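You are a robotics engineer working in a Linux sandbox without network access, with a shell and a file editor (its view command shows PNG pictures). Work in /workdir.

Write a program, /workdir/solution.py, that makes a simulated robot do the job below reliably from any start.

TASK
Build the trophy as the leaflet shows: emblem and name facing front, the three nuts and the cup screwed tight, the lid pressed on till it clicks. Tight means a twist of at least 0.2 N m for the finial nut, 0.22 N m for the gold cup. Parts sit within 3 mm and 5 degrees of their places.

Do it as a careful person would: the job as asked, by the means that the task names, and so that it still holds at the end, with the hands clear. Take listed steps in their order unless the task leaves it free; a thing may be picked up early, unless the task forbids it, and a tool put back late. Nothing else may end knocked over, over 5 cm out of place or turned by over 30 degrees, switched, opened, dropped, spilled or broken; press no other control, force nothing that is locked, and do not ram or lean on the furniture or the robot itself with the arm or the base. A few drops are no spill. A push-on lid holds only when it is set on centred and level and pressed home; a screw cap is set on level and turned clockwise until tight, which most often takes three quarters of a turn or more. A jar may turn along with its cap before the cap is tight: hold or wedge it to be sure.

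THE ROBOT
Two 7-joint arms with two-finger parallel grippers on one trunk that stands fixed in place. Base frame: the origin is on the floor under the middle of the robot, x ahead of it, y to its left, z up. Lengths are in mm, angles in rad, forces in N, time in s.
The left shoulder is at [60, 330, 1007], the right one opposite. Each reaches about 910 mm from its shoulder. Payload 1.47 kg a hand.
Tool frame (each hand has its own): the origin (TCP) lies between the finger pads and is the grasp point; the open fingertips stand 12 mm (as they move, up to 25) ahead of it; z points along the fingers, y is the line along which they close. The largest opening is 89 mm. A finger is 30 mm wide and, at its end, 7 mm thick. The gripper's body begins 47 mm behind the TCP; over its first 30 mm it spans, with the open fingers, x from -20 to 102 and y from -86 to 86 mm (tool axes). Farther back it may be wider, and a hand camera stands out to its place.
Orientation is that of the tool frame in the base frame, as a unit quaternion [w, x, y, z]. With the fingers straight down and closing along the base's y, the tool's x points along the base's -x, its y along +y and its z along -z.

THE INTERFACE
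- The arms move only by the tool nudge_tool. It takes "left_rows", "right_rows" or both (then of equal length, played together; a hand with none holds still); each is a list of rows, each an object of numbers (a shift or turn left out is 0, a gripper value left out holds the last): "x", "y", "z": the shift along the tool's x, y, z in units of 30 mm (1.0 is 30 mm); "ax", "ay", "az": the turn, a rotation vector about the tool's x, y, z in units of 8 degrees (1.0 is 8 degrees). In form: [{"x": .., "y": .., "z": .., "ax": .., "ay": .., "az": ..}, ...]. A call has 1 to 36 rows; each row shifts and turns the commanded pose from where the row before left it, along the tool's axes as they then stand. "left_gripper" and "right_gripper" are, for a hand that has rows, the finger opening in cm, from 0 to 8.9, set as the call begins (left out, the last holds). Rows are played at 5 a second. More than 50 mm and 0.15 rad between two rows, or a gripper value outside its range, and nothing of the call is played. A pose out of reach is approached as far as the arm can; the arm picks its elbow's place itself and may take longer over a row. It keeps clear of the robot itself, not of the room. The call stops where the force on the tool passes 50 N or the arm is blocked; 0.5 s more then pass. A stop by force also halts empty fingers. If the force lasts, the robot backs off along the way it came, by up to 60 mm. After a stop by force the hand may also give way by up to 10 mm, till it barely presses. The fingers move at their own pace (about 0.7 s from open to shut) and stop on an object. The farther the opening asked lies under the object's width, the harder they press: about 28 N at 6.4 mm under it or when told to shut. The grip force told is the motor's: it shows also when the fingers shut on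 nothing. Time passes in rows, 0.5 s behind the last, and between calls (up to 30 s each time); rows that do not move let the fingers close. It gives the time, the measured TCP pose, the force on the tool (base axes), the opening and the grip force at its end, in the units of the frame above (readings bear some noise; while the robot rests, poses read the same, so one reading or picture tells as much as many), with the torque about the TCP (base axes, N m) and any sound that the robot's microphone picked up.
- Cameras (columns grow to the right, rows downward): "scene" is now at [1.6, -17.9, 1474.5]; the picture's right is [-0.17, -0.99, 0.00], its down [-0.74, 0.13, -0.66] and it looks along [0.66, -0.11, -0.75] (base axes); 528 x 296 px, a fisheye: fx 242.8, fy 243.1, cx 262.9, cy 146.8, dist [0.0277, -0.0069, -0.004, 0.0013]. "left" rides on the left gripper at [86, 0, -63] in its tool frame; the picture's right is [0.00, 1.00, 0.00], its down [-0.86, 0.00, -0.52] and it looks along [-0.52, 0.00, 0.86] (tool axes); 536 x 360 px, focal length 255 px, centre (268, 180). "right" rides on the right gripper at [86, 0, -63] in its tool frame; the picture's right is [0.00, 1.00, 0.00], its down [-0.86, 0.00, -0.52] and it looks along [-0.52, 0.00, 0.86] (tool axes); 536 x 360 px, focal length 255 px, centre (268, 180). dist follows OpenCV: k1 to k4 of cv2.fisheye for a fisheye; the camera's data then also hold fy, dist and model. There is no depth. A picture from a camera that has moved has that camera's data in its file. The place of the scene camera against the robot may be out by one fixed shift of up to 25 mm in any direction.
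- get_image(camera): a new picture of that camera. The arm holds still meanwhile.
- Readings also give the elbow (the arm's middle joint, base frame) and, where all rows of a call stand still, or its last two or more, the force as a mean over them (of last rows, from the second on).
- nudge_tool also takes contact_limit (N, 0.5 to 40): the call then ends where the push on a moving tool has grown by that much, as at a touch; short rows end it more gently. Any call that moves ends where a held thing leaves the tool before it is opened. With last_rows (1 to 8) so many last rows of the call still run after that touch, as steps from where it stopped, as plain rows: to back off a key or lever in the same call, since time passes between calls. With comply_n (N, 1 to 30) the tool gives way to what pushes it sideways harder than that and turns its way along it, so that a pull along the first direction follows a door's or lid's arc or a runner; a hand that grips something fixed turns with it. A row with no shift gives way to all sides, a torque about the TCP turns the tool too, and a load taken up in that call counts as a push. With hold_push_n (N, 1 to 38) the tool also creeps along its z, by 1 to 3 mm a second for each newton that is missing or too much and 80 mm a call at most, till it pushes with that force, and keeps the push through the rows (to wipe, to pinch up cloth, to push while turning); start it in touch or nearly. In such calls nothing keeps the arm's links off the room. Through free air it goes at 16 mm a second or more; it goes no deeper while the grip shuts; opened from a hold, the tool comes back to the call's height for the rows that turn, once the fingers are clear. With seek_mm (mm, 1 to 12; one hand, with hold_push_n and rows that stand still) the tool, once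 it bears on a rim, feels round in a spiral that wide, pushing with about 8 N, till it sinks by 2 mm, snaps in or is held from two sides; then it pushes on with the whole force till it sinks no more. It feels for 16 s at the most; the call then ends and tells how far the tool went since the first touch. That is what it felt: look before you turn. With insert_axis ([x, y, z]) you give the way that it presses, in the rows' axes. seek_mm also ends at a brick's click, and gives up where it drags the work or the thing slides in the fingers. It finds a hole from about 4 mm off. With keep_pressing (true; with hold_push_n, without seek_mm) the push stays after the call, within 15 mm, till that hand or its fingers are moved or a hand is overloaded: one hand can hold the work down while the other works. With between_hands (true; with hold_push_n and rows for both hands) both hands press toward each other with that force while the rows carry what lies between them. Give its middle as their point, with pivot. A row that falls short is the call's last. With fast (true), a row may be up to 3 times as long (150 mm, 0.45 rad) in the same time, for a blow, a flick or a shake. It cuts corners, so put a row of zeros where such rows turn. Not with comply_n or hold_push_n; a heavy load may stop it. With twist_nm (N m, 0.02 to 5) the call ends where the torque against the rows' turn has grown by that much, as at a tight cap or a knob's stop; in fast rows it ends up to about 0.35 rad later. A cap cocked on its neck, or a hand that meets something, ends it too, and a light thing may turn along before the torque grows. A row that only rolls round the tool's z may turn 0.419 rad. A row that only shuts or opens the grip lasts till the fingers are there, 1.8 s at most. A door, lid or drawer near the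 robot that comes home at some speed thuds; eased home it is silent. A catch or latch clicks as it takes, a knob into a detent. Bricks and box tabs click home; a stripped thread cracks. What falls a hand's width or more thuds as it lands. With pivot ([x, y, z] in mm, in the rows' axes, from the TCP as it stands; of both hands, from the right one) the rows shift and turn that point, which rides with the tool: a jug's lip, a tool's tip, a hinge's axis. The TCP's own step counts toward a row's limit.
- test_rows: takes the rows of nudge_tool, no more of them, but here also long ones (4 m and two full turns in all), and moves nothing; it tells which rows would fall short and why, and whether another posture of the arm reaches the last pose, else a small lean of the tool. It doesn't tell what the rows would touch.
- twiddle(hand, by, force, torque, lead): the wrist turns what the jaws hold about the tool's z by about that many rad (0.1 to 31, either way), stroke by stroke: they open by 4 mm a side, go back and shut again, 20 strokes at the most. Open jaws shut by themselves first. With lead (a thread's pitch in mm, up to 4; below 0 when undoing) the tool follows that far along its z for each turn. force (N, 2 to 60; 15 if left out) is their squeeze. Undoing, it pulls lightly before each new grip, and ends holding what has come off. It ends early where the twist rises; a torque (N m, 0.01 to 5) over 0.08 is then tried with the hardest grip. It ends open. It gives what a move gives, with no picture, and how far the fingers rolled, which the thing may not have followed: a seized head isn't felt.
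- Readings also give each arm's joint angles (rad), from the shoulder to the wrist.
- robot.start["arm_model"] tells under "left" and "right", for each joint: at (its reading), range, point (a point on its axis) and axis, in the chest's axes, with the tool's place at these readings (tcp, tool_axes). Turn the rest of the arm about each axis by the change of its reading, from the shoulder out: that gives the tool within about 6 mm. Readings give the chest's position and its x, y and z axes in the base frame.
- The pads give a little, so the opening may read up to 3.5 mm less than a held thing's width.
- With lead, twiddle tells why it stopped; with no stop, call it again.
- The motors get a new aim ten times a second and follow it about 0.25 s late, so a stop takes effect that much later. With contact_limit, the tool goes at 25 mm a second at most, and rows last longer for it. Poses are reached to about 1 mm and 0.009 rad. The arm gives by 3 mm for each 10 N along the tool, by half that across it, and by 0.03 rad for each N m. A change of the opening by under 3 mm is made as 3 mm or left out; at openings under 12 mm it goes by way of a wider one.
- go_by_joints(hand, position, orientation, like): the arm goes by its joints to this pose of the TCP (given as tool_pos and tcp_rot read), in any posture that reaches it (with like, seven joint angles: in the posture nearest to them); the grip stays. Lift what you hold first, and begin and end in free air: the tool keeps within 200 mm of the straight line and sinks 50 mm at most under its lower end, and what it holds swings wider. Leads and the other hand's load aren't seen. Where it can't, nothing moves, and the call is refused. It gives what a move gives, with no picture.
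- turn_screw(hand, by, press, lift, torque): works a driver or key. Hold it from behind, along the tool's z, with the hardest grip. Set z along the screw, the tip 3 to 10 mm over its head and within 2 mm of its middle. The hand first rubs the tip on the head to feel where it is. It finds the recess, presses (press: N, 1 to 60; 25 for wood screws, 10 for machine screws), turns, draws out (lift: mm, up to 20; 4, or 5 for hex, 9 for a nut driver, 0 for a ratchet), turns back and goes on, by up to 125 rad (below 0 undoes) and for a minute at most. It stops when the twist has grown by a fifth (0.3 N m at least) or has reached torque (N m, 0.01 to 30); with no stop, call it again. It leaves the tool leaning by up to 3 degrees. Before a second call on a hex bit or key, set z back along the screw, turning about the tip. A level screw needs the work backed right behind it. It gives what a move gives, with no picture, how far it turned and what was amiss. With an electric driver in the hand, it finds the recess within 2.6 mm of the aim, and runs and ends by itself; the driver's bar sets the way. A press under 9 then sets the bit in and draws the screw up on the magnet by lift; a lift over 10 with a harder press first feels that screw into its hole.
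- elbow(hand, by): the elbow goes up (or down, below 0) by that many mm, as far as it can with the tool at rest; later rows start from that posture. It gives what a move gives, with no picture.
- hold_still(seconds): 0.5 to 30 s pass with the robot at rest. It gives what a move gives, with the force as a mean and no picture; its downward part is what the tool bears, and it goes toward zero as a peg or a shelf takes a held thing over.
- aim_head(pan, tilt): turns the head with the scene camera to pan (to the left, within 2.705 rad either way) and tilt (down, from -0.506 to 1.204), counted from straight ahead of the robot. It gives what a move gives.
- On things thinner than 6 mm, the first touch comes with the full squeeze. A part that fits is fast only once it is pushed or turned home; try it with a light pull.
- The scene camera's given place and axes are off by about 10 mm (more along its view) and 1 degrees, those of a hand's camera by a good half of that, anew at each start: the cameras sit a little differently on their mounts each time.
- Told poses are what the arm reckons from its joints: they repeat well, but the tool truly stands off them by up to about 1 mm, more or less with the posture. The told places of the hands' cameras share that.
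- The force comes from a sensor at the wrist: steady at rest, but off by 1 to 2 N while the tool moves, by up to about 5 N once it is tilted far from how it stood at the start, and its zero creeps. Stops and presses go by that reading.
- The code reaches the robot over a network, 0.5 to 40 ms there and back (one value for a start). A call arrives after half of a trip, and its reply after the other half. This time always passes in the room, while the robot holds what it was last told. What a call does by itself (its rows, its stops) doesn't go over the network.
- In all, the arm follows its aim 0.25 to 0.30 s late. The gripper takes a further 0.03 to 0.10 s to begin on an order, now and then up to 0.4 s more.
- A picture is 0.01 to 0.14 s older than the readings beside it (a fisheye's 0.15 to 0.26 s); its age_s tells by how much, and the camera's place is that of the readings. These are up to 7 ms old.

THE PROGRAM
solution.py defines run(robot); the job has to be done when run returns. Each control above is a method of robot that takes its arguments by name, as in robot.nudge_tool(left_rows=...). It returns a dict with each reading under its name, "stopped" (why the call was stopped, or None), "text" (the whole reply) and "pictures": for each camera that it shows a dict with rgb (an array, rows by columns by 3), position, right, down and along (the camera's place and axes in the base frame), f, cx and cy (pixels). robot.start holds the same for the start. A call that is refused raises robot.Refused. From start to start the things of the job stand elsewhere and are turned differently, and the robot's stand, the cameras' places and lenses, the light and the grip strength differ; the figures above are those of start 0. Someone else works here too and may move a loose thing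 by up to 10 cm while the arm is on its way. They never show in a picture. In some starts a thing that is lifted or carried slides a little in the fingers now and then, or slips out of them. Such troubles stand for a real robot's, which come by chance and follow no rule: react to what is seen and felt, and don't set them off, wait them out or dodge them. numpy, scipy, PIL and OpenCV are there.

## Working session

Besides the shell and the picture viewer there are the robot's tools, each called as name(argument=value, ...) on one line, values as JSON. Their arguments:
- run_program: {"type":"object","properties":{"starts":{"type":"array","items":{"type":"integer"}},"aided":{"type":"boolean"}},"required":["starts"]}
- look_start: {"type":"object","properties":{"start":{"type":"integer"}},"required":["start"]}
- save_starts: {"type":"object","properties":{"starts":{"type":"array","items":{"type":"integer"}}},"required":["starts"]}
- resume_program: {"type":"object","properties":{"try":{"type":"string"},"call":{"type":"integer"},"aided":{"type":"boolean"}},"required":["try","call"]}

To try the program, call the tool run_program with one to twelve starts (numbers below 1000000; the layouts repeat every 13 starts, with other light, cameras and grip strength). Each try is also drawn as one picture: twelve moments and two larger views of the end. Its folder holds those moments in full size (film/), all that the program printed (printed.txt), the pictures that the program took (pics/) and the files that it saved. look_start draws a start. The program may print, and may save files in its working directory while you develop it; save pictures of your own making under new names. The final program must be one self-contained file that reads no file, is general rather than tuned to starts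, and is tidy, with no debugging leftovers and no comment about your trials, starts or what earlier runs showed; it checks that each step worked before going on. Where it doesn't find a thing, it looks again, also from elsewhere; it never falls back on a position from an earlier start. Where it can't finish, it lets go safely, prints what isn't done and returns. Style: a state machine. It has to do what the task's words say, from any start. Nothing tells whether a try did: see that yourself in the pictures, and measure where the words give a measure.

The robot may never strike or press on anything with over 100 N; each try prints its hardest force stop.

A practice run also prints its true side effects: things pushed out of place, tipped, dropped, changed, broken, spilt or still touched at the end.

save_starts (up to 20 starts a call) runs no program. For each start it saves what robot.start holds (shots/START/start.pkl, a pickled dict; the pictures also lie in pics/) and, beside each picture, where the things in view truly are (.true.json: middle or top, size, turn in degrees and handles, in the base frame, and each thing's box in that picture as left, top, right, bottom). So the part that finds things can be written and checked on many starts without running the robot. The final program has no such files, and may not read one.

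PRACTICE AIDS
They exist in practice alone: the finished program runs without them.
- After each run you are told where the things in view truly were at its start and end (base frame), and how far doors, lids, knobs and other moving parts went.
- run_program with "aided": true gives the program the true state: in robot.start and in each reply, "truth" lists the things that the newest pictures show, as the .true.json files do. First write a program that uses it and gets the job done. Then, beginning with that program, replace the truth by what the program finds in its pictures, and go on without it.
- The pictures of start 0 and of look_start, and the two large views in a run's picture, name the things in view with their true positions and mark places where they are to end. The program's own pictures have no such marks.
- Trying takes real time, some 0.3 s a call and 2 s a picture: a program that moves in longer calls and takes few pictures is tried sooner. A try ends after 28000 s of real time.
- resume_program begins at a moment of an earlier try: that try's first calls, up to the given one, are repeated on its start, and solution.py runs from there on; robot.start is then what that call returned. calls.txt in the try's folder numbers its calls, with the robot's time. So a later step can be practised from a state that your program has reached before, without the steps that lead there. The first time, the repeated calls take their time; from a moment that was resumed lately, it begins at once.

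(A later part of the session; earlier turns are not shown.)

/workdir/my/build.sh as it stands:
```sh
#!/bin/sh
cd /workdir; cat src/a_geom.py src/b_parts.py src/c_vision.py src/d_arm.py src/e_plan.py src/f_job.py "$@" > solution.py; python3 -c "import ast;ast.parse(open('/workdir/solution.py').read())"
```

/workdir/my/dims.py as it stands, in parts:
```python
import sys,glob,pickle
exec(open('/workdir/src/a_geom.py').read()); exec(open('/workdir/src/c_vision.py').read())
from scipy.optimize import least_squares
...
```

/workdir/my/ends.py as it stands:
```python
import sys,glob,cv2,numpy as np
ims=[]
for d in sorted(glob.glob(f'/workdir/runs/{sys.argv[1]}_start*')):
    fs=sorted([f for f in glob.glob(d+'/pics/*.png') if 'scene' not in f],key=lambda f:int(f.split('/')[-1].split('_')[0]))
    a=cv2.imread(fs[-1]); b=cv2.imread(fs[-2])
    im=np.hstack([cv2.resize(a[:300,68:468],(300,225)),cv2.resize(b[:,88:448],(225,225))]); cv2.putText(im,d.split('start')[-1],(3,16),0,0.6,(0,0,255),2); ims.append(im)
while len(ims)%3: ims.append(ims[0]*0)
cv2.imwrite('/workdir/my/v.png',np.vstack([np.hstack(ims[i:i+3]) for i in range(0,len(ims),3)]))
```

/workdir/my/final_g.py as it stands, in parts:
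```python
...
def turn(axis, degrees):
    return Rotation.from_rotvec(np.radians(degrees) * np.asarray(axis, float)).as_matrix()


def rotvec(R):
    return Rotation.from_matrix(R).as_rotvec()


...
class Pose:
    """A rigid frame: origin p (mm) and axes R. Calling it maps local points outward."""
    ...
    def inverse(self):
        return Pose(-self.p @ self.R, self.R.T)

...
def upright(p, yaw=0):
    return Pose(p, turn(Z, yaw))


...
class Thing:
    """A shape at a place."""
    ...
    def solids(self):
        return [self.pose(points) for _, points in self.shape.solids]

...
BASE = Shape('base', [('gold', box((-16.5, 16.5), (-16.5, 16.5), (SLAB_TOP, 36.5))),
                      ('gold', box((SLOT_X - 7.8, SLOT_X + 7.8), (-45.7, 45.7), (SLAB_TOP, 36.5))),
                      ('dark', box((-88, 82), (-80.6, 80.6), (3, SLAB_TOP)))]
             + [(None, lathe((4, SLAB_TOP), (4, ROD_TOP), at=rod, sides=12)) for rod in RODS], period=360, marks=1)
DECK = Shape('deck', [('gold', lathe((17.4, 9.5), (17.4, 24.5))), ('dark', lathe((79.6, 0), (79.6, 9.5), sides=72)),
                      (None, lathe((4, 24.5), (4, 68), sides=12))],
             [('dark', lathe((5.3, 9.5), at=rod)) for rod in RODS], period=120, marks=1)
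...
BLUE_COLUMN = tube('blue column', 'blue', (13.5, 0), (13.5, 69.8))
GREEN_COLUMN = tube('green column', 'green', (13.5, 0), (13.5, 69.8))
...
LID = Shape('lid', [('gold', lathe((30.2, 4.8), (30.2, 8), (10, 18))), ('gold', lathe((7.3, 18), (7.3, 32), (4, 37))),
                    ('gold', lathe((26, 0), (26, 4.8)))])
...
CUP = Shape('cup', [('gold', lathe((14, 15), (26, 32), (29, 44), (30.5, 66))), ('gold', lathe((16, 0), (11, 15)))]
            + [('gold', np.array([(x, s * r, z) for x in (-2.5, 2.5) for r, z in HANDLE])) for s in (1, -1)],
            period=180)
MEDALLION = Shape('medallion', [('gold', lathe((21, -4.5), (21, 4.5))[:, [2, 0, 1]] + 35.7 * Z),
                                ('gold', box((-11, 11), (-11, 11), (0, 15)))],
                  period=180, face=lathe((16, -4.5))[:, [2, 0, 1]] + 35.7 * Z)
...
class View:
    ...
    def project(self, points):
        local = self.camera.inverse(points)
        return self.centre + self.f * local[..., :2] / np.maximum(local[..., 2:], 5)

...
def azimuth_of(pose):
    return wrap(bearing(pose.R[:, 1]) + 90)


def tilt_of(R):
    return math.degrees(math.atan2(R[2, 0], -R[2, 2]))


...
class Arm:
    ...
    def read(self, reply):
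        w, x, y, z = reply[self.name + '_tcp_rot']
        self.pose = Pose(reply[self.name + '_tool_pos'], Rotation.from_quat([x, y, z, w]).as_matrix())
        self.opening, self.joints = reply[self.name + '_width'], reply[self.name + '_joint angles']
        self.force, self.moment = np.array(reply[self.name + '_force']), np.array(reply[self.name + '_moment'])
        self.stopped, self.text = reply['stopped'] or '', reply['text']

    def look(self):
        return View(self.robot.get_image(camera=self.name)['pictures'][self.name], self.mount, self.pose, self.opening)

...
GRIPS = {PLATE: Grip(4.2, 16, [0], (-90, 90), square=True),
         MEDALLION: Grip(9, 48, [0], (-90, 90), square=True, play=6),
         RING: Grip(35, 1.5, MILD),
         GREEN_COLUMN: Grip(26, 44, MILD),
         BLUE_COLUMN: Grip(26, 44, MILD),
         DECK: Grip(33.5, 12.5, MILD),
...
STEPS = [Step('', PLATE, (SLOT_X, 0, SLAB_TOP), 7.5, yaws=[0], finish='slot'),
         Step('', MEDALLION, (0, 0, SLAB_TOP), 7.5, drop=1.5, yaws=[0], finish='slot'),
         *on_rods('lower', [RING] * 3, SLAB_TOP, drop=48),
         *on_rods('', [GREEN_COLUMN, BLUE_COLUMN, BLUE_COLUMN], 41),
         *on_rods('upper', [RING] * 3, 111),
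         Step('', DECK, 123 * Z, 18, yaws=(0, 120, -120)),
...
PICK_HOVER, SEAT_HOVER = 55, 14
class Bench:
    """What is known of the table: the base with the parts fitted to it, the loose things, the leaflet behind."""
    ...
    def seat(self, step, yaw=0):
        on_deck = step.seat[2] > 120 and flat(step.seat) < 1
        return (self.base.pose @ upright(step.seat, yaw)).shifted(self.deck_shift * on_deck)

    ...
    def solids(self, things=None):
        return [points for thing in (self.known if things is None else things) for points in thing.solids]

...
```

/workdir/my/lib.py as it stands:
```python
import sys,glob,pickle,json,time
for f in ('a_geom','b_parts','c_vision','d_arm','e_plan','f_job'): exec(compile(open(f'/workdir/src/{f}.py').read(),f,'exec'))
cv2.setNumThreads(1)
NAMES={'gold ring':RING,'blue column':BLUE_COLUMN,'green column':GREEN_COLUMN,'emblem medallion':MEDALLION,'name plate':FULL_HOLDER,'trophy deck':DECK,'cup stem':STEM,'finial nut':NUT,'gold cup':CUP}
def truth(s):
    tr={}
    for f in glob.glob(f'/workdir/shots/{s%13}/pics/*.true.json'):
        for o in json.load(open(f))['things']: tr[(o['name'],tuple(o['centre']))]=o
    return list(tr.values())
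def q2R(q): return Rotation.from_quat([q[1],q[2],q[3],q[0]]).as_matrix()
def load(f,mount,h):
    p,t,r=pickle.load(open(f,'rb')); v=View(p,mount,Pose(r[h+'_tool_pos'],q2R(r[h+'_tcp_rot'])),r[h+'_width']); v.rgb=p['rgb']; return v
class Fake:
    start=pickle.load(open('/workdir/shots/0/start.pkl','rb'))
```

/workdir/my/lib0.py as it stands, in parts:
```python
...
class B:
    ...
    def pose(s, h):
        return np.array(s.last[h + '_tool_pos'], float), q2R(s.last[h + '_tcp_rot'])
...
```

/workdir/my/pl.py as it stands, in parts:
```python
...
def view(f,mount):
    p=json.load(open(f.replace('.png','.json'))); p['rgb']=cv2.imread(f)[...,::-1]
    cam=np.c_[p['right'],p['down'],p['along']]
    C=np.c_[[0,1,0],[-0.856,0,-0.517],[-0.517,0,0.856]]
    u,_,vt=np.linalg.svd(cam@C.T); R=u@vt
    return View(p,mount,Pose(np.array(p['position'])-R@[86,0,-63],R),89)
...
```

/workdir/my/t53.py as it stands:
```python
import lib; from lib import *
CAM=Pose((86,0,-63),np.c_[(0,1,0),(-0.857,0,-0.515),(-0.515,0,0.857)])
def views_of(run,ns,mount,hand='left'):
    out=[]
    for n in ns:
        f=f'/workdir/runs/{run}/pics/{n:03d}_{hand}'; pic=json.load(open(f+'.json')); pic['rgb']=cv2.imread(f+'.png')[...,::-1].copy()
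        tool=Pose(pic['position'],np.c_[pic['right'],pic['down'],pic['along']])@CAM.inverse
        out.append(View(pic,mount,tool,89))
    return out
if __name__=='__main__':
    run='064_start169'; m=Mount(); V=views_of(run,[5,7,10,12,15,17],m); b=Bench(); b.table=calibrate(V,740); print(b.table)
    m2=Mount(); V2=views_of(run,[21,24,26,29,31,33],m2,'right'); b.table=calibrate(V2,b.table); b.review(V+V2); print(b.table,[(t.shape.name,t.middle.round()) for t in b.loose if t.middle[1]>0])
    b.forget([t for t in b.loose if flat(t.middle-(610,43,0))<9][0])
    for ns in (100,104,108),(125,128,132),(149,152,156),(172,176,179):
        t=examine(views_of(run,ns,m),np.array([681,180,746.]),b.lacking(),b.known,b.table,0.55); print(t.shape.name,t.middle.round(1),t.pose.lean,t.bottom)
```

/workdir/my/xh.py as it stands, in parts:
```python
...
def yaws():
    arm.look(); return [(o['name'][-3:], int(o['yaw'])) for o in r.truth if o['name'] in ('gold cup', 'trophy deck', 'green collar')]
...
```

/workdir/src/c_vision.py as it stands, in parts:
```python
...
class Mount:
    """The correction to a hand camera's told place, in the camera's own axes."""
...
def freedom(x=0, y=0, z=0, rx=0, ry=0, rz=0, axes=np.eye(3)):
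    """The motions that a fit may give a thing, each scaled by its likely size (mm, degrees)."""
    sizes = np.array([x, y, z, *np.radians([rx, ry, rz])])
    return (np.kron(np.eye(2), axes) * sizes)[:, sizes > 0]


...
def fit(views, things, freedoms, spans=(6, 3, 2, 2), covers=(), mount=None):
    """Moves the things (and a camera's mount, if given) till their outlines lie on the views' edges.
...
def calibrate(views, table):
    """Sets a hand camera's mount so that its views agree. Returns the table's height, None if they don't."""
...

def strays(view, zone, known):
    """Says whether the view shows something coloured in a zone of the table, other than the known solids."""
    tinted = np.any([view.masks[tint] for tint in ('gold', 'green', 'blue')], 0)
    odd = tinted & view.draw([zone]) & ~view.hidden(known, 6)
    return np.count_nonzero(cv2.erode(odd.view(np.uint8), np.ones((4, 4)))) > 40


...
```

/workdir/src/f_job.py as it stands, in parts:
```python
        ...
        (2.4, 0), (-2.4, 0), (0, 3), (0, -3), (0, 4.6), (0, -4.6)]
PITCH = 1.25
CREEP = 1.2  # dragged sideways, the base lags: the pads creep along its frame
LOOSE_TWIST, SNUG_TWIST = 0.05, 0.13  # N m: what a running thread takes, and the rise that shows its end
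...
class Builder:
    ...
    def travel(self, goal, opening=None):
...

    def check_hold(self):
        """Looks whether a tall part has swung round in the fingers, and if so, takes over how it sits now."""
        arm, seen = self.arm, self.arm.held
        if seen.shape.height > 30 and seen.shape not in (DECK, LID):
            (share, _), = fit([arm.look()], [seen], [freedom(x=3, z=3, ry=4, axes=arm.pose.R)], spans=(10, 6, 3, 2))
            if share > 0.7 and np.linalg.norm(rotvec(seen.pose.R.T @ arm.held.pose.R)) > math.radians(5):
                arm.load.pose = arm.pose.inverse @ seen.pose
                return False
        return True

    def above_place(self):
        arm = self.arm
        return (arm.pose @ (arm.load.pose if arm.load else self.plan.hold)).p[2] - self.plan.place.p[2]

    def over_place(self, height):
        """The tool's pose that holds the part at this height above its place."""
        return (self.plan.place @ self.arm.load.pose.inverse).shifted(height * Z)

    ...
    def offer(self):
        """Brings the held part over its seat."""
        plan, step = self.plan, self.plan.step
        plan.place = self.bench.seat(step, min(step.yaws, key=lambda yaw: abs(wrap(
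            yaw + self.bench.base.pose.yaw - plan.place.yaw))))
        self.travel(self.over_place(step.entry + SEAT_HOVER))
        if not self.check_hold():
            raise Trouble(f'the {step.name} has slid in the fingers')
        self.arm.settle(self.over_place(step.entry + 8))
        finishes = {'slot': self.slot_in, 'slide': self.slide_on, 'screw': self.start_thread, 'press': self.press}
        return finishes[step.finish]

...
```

```bash
cd /workdir && python3 - <<'EOF'
p='src/c_vision.py'; s=open(p).read()
s=s.replace('''def strays(view, zone, known):''','''def in_fingers(view, thing):
    """The held thing as the view shows it, for it may have slid and swung between the pads; None if that is unclear."""
    def reading(aside, out, swing):
        trial = Thing(thing.shape, view.tool @ Pose((aside, 0, out), turn(Y, swing)) @ view.tool.inverse @ thing.pose)
        (share, _), = fit([view], [trial], [freedom(x=3, z=3, ry=4, axes=view.tool.R)], spans=(10, 6, 3, 2))
        return share, trial

    share, seen = reading(0, 0, 0)
    if share < 0.55:
        starts = itertools.product((-7, 0, 7), (0, 8, 16, 24), (-16, 0, 16))
        share, seen = max(itertools.starmap(reading, starts), key=lambda entry: entry[0])
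    return seen if share > 0.7 else None


def strays(view, zone, known):''')
open(p,'w').write(s)
EOF
cd my; cat > t56.py <<'EOF'
import lib; from lib import *
import os
from t53 import views_of, CAM
from multiprocessing import Pool
def one(d):
    run=os.path.basename(d); out=[]; mounts={}
    b=Bench(); b.base=Thing(BASE,upright((635,-53,740)))
    for hand in 'left','right':
        ns=sorted(int(os.path.basename(f).split('_')[0]) for f in glob.glob(f'{d}/pics/*_{hand}.json'))[1:]
        m=Mount(); calibrate(views_of(run,ns[:6],m,hand),740)
        for n in ns[6:]:
            pic=json.load(open(f'{d}/pics/{n:03d}_{hand}.json'))
            tool=Pose(pic['position'],np.c_[pic['right'],pic['down'],pic['along']])@CAM.inverse
            for step in STEPS:
                if step.shape.height<30 or step.shape in (DECK,LID): continue
                g=GRIPS[step.shape]; tilt=round(tilt_of(tool.R)/8)*8
                if tilt not in g.tilts or abs(tilt-tilt_of(tool.R))>2: continue
                part=upright((0,0,0),step.yaws[0]); hold=g.tool(part,azimuth_of(tool),tilt).inverse@part
                e=tool@hold
                if np.linalg.norm(e.p-b.seat(step).p-(step.entry+14)*Z)>9: continue
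                v,=views_of(run,[n],m,hand); v.opening=g.width-1
                t=Thing(step.shape,e); (s0,_),=fit([v],[t],[freedom(x=3,z=3,ry=4,axes=v.tool.R)],spans=(10,6,3,2))
                t0=time.time(); r=in_fingers(v,Thing(step.shape,e)); dt=time.time()-t0
                out.append((step.shape.name,run,n,s0,dt,None if r is None else np.r_[tool.R.T@(r.pose.p-e.p),math.degrees(np.linalg.norm(rotvec(r.pose.R.T@e.R)))].round(1)))
    return out
if __name__=='__main__':
    with Pool(os.cpu_count()) as p: R=sum(p.map(one,sorted(glob.glob('/workdir/runs/06[245]_*'))),[])
    pickle.dump(R,open('t56.pkl','wb'))
    for name in sorted({r[0] for r in R}):
        rs=[r for r in R if r[0]==name]; A=np.array([r[5] for r in rs if r[5] is not None])
        print(name,len(rs),'share',np.percentile([r[3] for r in rs],[0,10,50,90]).round(2),'unclear',len(rs)-len(A))
        if len(A): print('   ',np.percentile(A,[5,50,95],axis=0).round(1).tolist())
        for r in rs:
            if r[3]<0.55 or r[5] is not None and (np.linalg.norm(r[5][:3])>4 or r[5][3]>4): print('      ',r[1],r[2],round(r[3],2),round(r[4],1),r[5])
EOF
nproc; time python3 t56.py
```

```text
2
blue column 70 share [0.23 0.8  0.9  0.99] unclear 1
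    [[-1.5, 0.0, -0.6, 0.6], [0.0, 0.0, 1.4, 1.3], [1.0, -0.0, 3.0, 2.1]]
       065_start181 244 0.23 0.2 None
cup 30 share [0.53 0.58 0.63 0.74] unclear 23
    [[-1.1, 0.0, -0.5, 0.0], [-0.4, 0.0, 0.4, 0.1], [1.5, -0.0, 0.8, 1.0]]
       064_start166 557 0.53 0.4 None
green column 35 share [0.58 0.63 0.7  0.86] unclear 18
    [[-0.7, 0.0, 0.5, 1.3], [0.5, 0.0, 1.4, 1.5], [1.7, 0.0, 2.6, 2.0]]
medallion 35 share [0.46 0.49 0.57 0.68] unclear 29
    [[-10.5, 0.0, -4.6, 2.4], [0.0, 0.0, -3.0, 4.0], [3.3, 0.0, 1.4, 12.9]]
       062_start155 124 0.48 0.2 None
       062_start160 137 0.5 0.2 [-10.9  -0.    1.5  13.2]
       062_start162 154 0.47 0.2 None
       062_start163 182 0.51 0.2 None
       064_start165 225 0.51 0.2 None
       064_start167 157 0.53 0.2 None
       064_start168 129 0.5 0.2 [ 3.7  0.  -5.   4.6]
       064_start170 156 0.5 0.2 None
       064_start171 138 0.49 0.2 None
       064_start176 131 0.5 0.2 [-9.4  0.   1.2 12. ]
       065_start178 194 0.53 0.2 None
       065_start180 155 0.46 0.2 None
       065_start182 247 0.51 0.2 None
       065_start185 193 0.52 0.2 None
       065_start187 157 0.52 0.2 None
name plate 35 share [0.   0.04 0.21 0.39] unclear 35
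       062_start153 227 0.15 0.1 None
       062_start154 137 0.04 0.1 None
       062_start155 89 0.0 0.1 None
       062_start156 136 0.25 0.1 None
       062_start157 137 0.08 0.1 None
       062_start158 116 0.12 0.1 None
       062_start159 154 0.02 0.1 None
       062_start161 137 0.2 0.1 None
       062_start162 115 0.17 0.1 None
       062_start163 161 0.33 0.1 None
       062_start164 140 0.4 0.1 None
       064_start165 204 0.08 0.1 None
       064_start166 137 0.35 0.2 None
       064_start167 138 0.22 0.1 None
       064_start168 89 0.29 0.1 None
       064_start170 138 0.2 0.1 None
       064_start171 117 0.0 0.1 None
       064_start172 179 0.43 0.1 None
       064_start173 132 0.26 0.1 None
       064_start174 137 0.08 0.1 None
       064_start175 114 0.2 0.1 None
       064_start176 112 0.33 0.1 None
       065_start177 116 0.41 0.1 None
       065_start178 157 0.28 0.1 None
       065_start179 136 0.21 0.1 None
       065_start180 136 0.05 0.1 None
       065_start181 89 0.31 0.1 None
       065_start182 205 0.29 0.1 None
       065_start183 114 0.1 0.1 None
       065_start184 161 0.31 0.1 None
       065_start185 154 0.24 0.1 None
       065_start186 114 0.18 0.1 None
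       065_start187 137 0.38 0.1 None
       065_start188 139 0.19 0.1 None
real	2m21.505s
user	4m10.321s
sys	0m1.243s
```

```bash
cd /workdir/my && cat > t54.py <<'EOF'
import lib; from lib import *
from t53 import views_of
run='065_start181'; m=Mount(); V=views_of(run,[5,7,10,12,15,17],m); print(calibrate(V,740))
ims=[]
for n,shape in (223,BLUE_COLUMN),(244,BLUE_COLUMN):
    v,=views_of(run,[n],m); v.opening=25
    tilt=round(tilt_of(v.tool.R)/8)*8
    tool=GRIPS[shape].tool(Pose(),0,tilt); hold=tool.inverse
    for fr in freedom(x=3,z=3,ry=4,axes=v.tool.R),freedom(x=3,y=1,z=3,rx=2,ry=4,axes=v.tool.R):
        out=[]
        for a,o,s in itertools.product((-7,0,7),(0,8,16,24),(-16,0,16)):
            t=Thing(shape,v.tool@Pose((a,0,o),turn(Y,s))@hold)
            (sh,_),=fit([v],[t],[fr],spans=(10,6,3,2)); out.append((sh,t))
        out.sort(key=lambda e:-e[0])
        for sh,t in out[:3]: print(n,round(sh,2),(v.tool.inverse(t.pose.p)-hold.p).round(1),(v.tool.inverse(t.pose(69.8*Z))-hold(69.8*Z)).round(1),round(t.pose.lean,1))
        im=cv2.imread(f'/workdir/runs/{run}/pics/{n}_left.png'); im=cv2.resize(im,None,fx=3,fy=3,interpolation=cv2.INTER_CUBIC)
        for t,c in (out[0][1],(0,0,255)),(Thing(shape,v.tool@hold),(0,255,0)):
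            cv2.polylines(im,[cv2.convexHull(((v.project(t.solids[0])+.5)*3).astype(np.int32))],True,c)
        ims.append(im[400:950,620:1000])
cv2.imwrite('v.png',np.hstack(ims[1:]))
EOF
python3 t54.py
```

```text
740
223 0.97 [-0.5 -0.   0.9] [-2.1 -0.   0.7] 1.5
223 0.97 [-0.7 -0.   1.2] [-2.5 -0.   0.9] 1.6
223 0.97 [-0.3 -0.   0.6] [-1.8 -0.   0.4] 1.4
223 0.97 [-0.6  0.   1. ] [-2.2  0.2  0.8] 1.5
223 0.97 [-0.4  0.   0.7] [-1.9  0.2  0.5] 1.4
223 0.96 [-0.6  0.   0.8] [-2.   0.2  0.7] 1.4
244 0.54 [ 3.5 -0.  21.4] [-9.3 -0.  19. ] 10.8
244 0.54 [ 2.1 -0.  14. ] [-0.3 -0.  13.4] 2.3
244 0.51 [-0.1 -0.  21.8] [-9.6 -0.  19.8] 8.1
244 0.95 [12.1 -3.1 13.1] [ 1.   0.1 11. ] 9.8
244 0.91 [13.6 -3.1  9.6] [5.4 0.1 7.9] 7.6
244 0.9 [10.4 -3.2 17. ] [-4.1  0.3 14.6] 12.5
```

View /workdir/my/v.png

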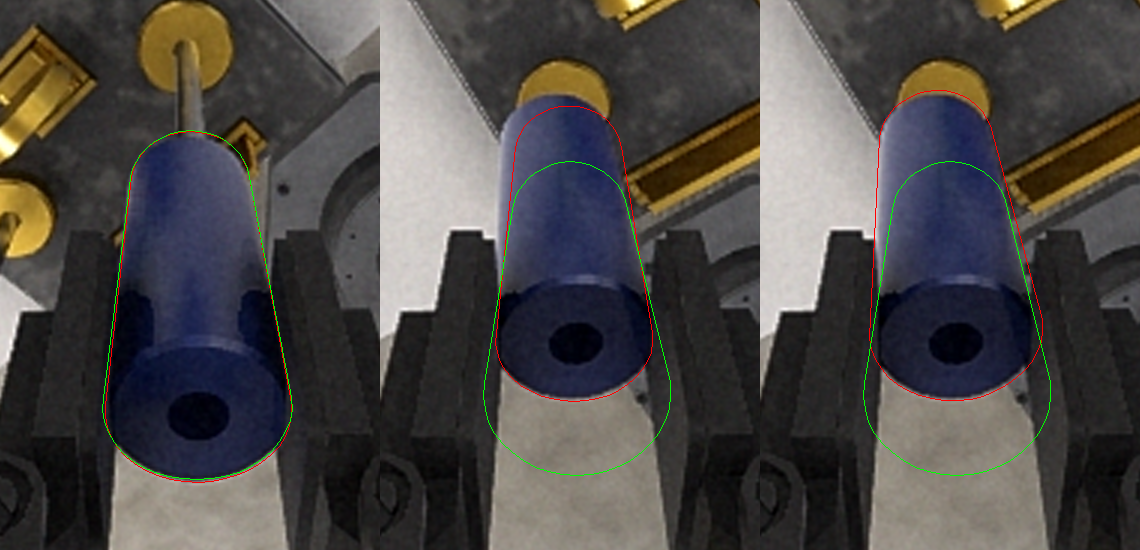

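```bash
cd /workdir && python3 - <<'EOF'
import re
p='src/c_vision.py'; s=open(p).read()
a=s.index('def in_fingers'); b=s.index('def strays')
s=s[:a]+'''def slid(view, thing):
    """The held thing as the view shows it, if it has clearly slid or swung between the pads; else None."""
    def reading(aside, out, swing, **give):
        trial = Thing(thing.shape, view.tool @ Pose((aside, 0, out), turn(Y, swing)) @ view.tool.inverse @ thing.pose)
        free = freedom(x=3, z=3, ry=4, axes=view.tool.R, **give)
        (share, _), = fit([view], [trial], [free], spans=(10, 6, 3, 2))
        return share, trial

    share, seen = reading(0, 0, 0)
    if share < 0.4:
        starts = itertools.product((-7, 0, 7), (0, 8, 16, 24), (-16, 0, 16))
        share, seen = max((reading(*start, y=1, rx=2) for start in starts), key=lambda entry: entry[0])
    change = thing.pose.inverse @ seen.pose
    clear = np.linalg.norm(change.p) > 7 or np.linalg.norm(rotvec(change.R)) > math.radians(5)
    return seen if share > 0.7 and clear else None


'''+s[b:]
open(p,'w').write(s)
p='src/f_job.py'; s=open(p).read()
a=s.index('    def check_hold'); b=s.index('    def above_place')
s=s[:a]+'''    def check_hold(self):
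        """Says whether the held part still sits in the fingers as it did; if not, takes over how it sits now."""
        arm = self.arm
        seen = arm.load.shape in TALL and slid(arm.look(), arm.held)
        if seen:
            arm.load.pose = arm.pose.inverse @ seen.pose
        return not seen

'''+s[b:]
s=s.replace("""        self.travel(self.over_place(step.entry + SEAT_HOVER))
        if not self.check_hold():""","""        self.travel(self.over_place(step.entry + SEAT_HOVER * (2 if step.shape in TALL else 1)))
        if not self.check_hold():""")
s=s.replace("""PITCH = 1.25
""","""TALL = MEDALLION, GREEN_COLUMN, BLUE_COLUMN, CUP  # these can slide or swing far, and still be held
PITCH = 1.25
""")
open(p,'w').write(s)
EOF
cd my; sed -i 's/r=in_fingers(/r=slid(/' t56.py; sed -i 's/step.shape.height<30 or step.shape in (DECK,LID)/step.shape not in TALL/; s/if r\[3\]<0.55 or r\[5\] is not None and .*: print/if r[5] is not None: print/; s/06\[245\]_/06[5]_/' t56.py; time python3 t56.py; cat fake.py | head -50; cat t52.py
```

```text
blue column 24 share [0.23 0.75 0.87 1.  ] unclear 23
    [[11.4, -3.2, 15.1, 11.6], [11.4, -3.2, 15.1, 11.6], [11.4, -3.2, 15.1, 11.6]]
       065_start181 244 0.23 0.2 [11.4 -3.2 15.1 11.6]
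cup 10 share [0.58 0.6  0.62 0.71] unclear 10
green column 12 share [0.58 0.65 0.72 0.84] unclear 12
medallion 12 share [0.46 0.51 0.62 0.68] unclear 12
"""kinematic stand-in: runs the real state machine without physics or pictures"""
import lib; from lib import *; from t8 import stock
class R:
    class Refused(Exception): pass
    def __init__(s):
        s.start=Fake.start; s.P={h:Pose(s.start[h+'_tool_pos'],q2R(s.start[h+'_tcp_rot'])) for h in('left','right')}; s.w={'left':89,'right':89}; s.n=0; s.rows=0; s.turned=0; s.fz=0; s.mz=0
    def reply(s,stopped=None,text=''):
        s.n+=1; d={'stopped':stopped,'text':text}
        for h,P in s.P.items():
            x,y,z,w=Rotation.from_matrix(P.R).as_quat(); d.update({h+'_tool_pos':P.p,h+'_tcp_rot':[w,x,y,z],h+'_width':s.w[h],h+'_force':[0,0,s.fz],h+'_moment':[0,0,s.mz],h+'_joint angles':[0,0,0,1,0,1,0]})
        return d
    def go_by_joints(s,hand,position,orientation,like): s.P[hand]=Pose(position,q2R(orientation)); return s.reply()
    def twiddle(s,**k): return s.reply('rose to the torque asked for')
    def nudge_tool(s,**k):
        h='left' if 'left_rows' in k else 'right'; b=s.b; st=s.state; assert 1<=len(k[h+'_rows'])<=36; s.fz=0; text=''
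        if h+'_gripper' in k:
            g=k[h+'_gripper']*10; assert 0<=g<=89
            s.w[h]=max(g,14) if st=='drag' else max(g,b.plan.grip.width) if b.plan and st in('fetch','wind','tighten_cup') and g<s.w[h] else g
        for r in k[h+'_rows']:
            d=np.array([r['x'],r['y'],r['z']])*30; a=np.radians(8)*np.array([r['ax'],r['ay'],r['az']]); s.rows+=1
            assert np.linalg.norm(d)<=50 and (np.linalg.norm(a)<=0.15 or (np.linalg.norm(a[:2])<1e-3 and abs(a[2])<=0.419)),(st,d,a)
            new=s.P[h]@Pose(d,Rotation.from_rotvec(a).as_matrix()); arm=b.arm
            if arm.slack(new)<-4 and arm.slack(new)!=-1 or abs(azimuth_of(new)-arm.radial(new.p))>155: s.warn.add((st,b.bench.step.name if len(b.bench.fitted)<19 else '',round(arm.slack(new)/5)*5))
            if 'contact_limit' in k and arm.load:
                floor=b.plan.place.p[2]+(b.plan.step.entry if st=='start_thread' else 1.7 if st=='press' else 0); under=floor-(new@arm.load.pose).p[2]
                if under>0: s.P[h]=new.shifted(under*Z); s.turned=0; return s.reply("on the row's line")
            s.P[h]=new
            if 'twist_nm' in k:
                s.turned+=np.degrees(a[2])
                if s.turned>1500: return s.reply('twist')
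        if st=='start_thread' and d[2]<-5: s.fz=-5
        s.mz=s.mz+0.03 if st=='tighten_cup' and a[2]>0.01 else 0
        return s.reply(text='snap' if st=='press' else '')
class V:
    def __init__(s,m): s.mount=m
    def hidden(s,*a): return None
def one(n):
    r=R(); r.warn=set(); b=r.b=Builder(r); out=[]; t0=time.process_time()
    lib.shows=lambda *a,**k:True; lib.strays=lambda *a:False; lib.fit=lambda v,t,*a,**k:[(1,100)]*len(t); Arm.look=lambda s:V(s.mount); lib.print=lambda *a:None
    def cal(v,t): b.arm.mount.known=True; return t
    lib.calibrate=cal; lib.lean_in_slot=lambda *a:0; Builder.withstands_pull=lambda s:True; lib.survey=lambda *a:stock(n); lib.coverage=lambda *a:1; lib.clues=lambda *a:[]; lib.examine=lambda v,spot,*a:Thing(b.bench.passing[0].shape,upright(b.bench.passing[0].pose.p,b.bench.passing[0].pose.yaw))
    state=b.ready
    try:
        while state:
            r.state=state.__name__
            if r.state=='fetch' and not b.plan.step: out.append('*%s t%d'%(b.plan.thing.shape.name,tilt_of(b.plan.tool.R)))
            state=state()
    except Exception as e:
        import traceback; out.append('FAIL at %s [%d] %r'%(r.state,len(b.bench.fitted),e)+('' if isinstance(e,Trouble) else traceback.format_exc()[-500:]))
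    return '%d calls %d rows %d cpu %.0f %s %s'%(n,r.n,r.rows,time.process_time()-t0,'; '.join(out),sorted(r.warn) or '')
from fake import *
import lib
rec=[]
_route=Bench.route
def route(self,arm,goal,opening):
    out=_route(self,arm,goal,opening)
    if arm.load and arm.load.shape.height<30:
        h=max(p(arm.load.skin)[:,2].min() for p in out[0]+out[1])-self.table
        a,b=(arm.aim@arm.load.pose).p,(goal@arm.load.pose).p
        if b[2]<800: rec.append('%s(%d,%d)>(%d,%d)h%d'%(arm.load.shape.name,*a[:2],*b[:2],h))
        else: rec.append('%s%d'%(arm.load.shape.name[0],a[0]))
    return out
Bench.route=route
def two(n):
    rec.clear(); s=one(n); return s[:12]+(' FAIL' if 'FAIL' in s else '')+' '+' '.join(rec)
if __name__=='__main__':
    from multiprocessing import Pool
    for x in Pool(2).imap(two,[0,1,2,3,4,5,6,8,9,11]): print(x,flush=True)
real	0m41.334s
user	1m20.097s
sys	0m0.382s
```

```bash
cd /workdir/my && cat > t57.py <<'EOF'
from fake import *
import lib
lib.slid=lambda *a:None
if __name__=='__main__':
    from multiprocessing import Pool
    for x in Pool(2).imap(one,[0,1,2,3,4,5,6,8,9,11]): print(x,flush=True)
EOF
time python3 t57.py; cd ..; my/build.sh; cp solution.py my/final_h.py; awk 'length>120' solution.py; diff my/final_g.py my/final_h.py; python3 my/ends.py 065
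```

```text
0 calls 436 rows 3447 cpu 12 *nut t0; *nut t0; *ring t0; *medallion t31; *cup t31 [('check_plate', '', -65), ('check_plate', '', -25), ('park', '', -30)]
1 calls 422 rows 3378 cpu 12 *ring t0; *nut t0; *blue column t0; *cup t8 [('check_plate', '', -65), ('check_plate', '', -25), ('park', '', -30)]
2 calls 407 rows 3222 cpu 11 *ring t0; *nut t0; *cup t24 [('check_plate', '', -65), ('check_plate', '', -25), ('park', '', -30)]
3 calls 435 rows 3433 cpu 11 *nut t0; *ring t0; *nut t0; *medallion t31; *cup t31 [('check_plate', '', -65), ('check_plate', '', -25), ('park', '', -30)]
4 calls 405 rows 3265 cpu 13 *nut t0; *blue column t0; *cup t48 [('check_plate', '', -65), ('check_plate', '', -25), ('park', '', -30)]
5 calls 421 rows 3368 cpu 11 *nut t0; *ring t0; *nut t0; *cup t43 [('check_plate', '', -65), ('check_plate', '', -25), ('park', '', -30)]
6 calls 407 rows 3241 cpu 14 *nut t0; *ring t0; *cup t24 [('check_plate', '', -65), ('check_plate', '', -25), ('park', '', -30)]
8 calls 408 rows 3292 cpu 13 *ring t0; *nut t0; *cup t15 [('check_plate', '', -65), ('check_plate', '', -25), ('park', '', -30)]
9 calls 441 rows 3606 cpu 14 *nut t0; *nut t0; *nut t24; *ring t0; *cup t24 [('check_plate', '', -65), ('check_plate', '', -25), ('park', '', -30)]
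11 calls 422 rows 3407 cpu 12 *nut t0; *nut t0; *ring t0; *cup t48 [('check_plate', '', -65), ('check_plate', '', -25), ('park', '', -30)]
590a591,607
> def slid(view, thing):
>     """The held thing as the view shows it, if it has clearly slid or swung between the pads; else None."""
>     def reading(aside, out, swing, **give):
>         trial = Thing(thing.shape, view.tool @ Pose((aside, 0, out), turn(Y, swing)) @ view.tool.inverse @ thing.pose)
>         free = freedom(x=3, z=3, ry=4, axes=view.tool.R, **give)
>         (share, _), = fit([view], [trial], [free], spans=(10, 6, 3, 2))
>         return share, trial
> 
>     share, seen = reading(0, 0, 0)
>     if share < 0.4:
>         starts = itertools.product((-7, 0, 7), (0, 8, 16, 24), (-16, 0, 16))
>         share, seen = max((reading(*start, y=1, rx=2) for start in starts), key=lambda entry: entry[0])
>     change = thing.pose.inverse @ seen.pose
>     clear = np.linalg.norm(change.p) > 7 or np.linalg.norm(rotvec(change.R)) > math.radians(5)
>     return seen if share > 0.7 and clear else None
> 
> 
1506a1524
> TALL = MEDALLION, GREEN_COLUMN, BLUE_COLUMN, CUP  # these can slide or swing far, and still be held
1638,1645c1656,1661
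<         """Looks whether a tall part has swung round in the fingers, and if so, takes over how it sits now."""
<         arm, seen = self.arm, self.arm.held
<         if seen.shape.height > 30 and seen.shape not in (DECK, LID):
<             (share, _), = fit([arm.look()], [seen], [freedom(x=3, z=3, ry=4, axes=arm.pose.R)], spans=(10, 6, 3, 2))
<             if share > 0.7 and np.linalg.norm(rotvec(seen.pose.R.T @ arm.held.pose.R)) > math.radians(5):
<                 arm.load.pose = arm.pose.inverse @ seen.pose
<                 return False
<         return True
---
>         """Says whether the held part still sits in the fingers as it did; if not, takes over how it sits now."""
>         arm = self.arm
>         seen = arm.load.shape in TALL and slid(arm.look(), arm.held)
>         if seen:
>             arm.load.pose = arm.pose.inverse @ seen.pose
>         return not seen
1866c1882
<         self.travel(self.over_place(step.entry + SEAT_HOVER))
---
>         self.travel(self.over_place(step.entry + SEAT_HOVER * (2 if step.shape in TALL else 1)))
real	1m4.256s
user	2m4.558s
sys	0m1.486s
```

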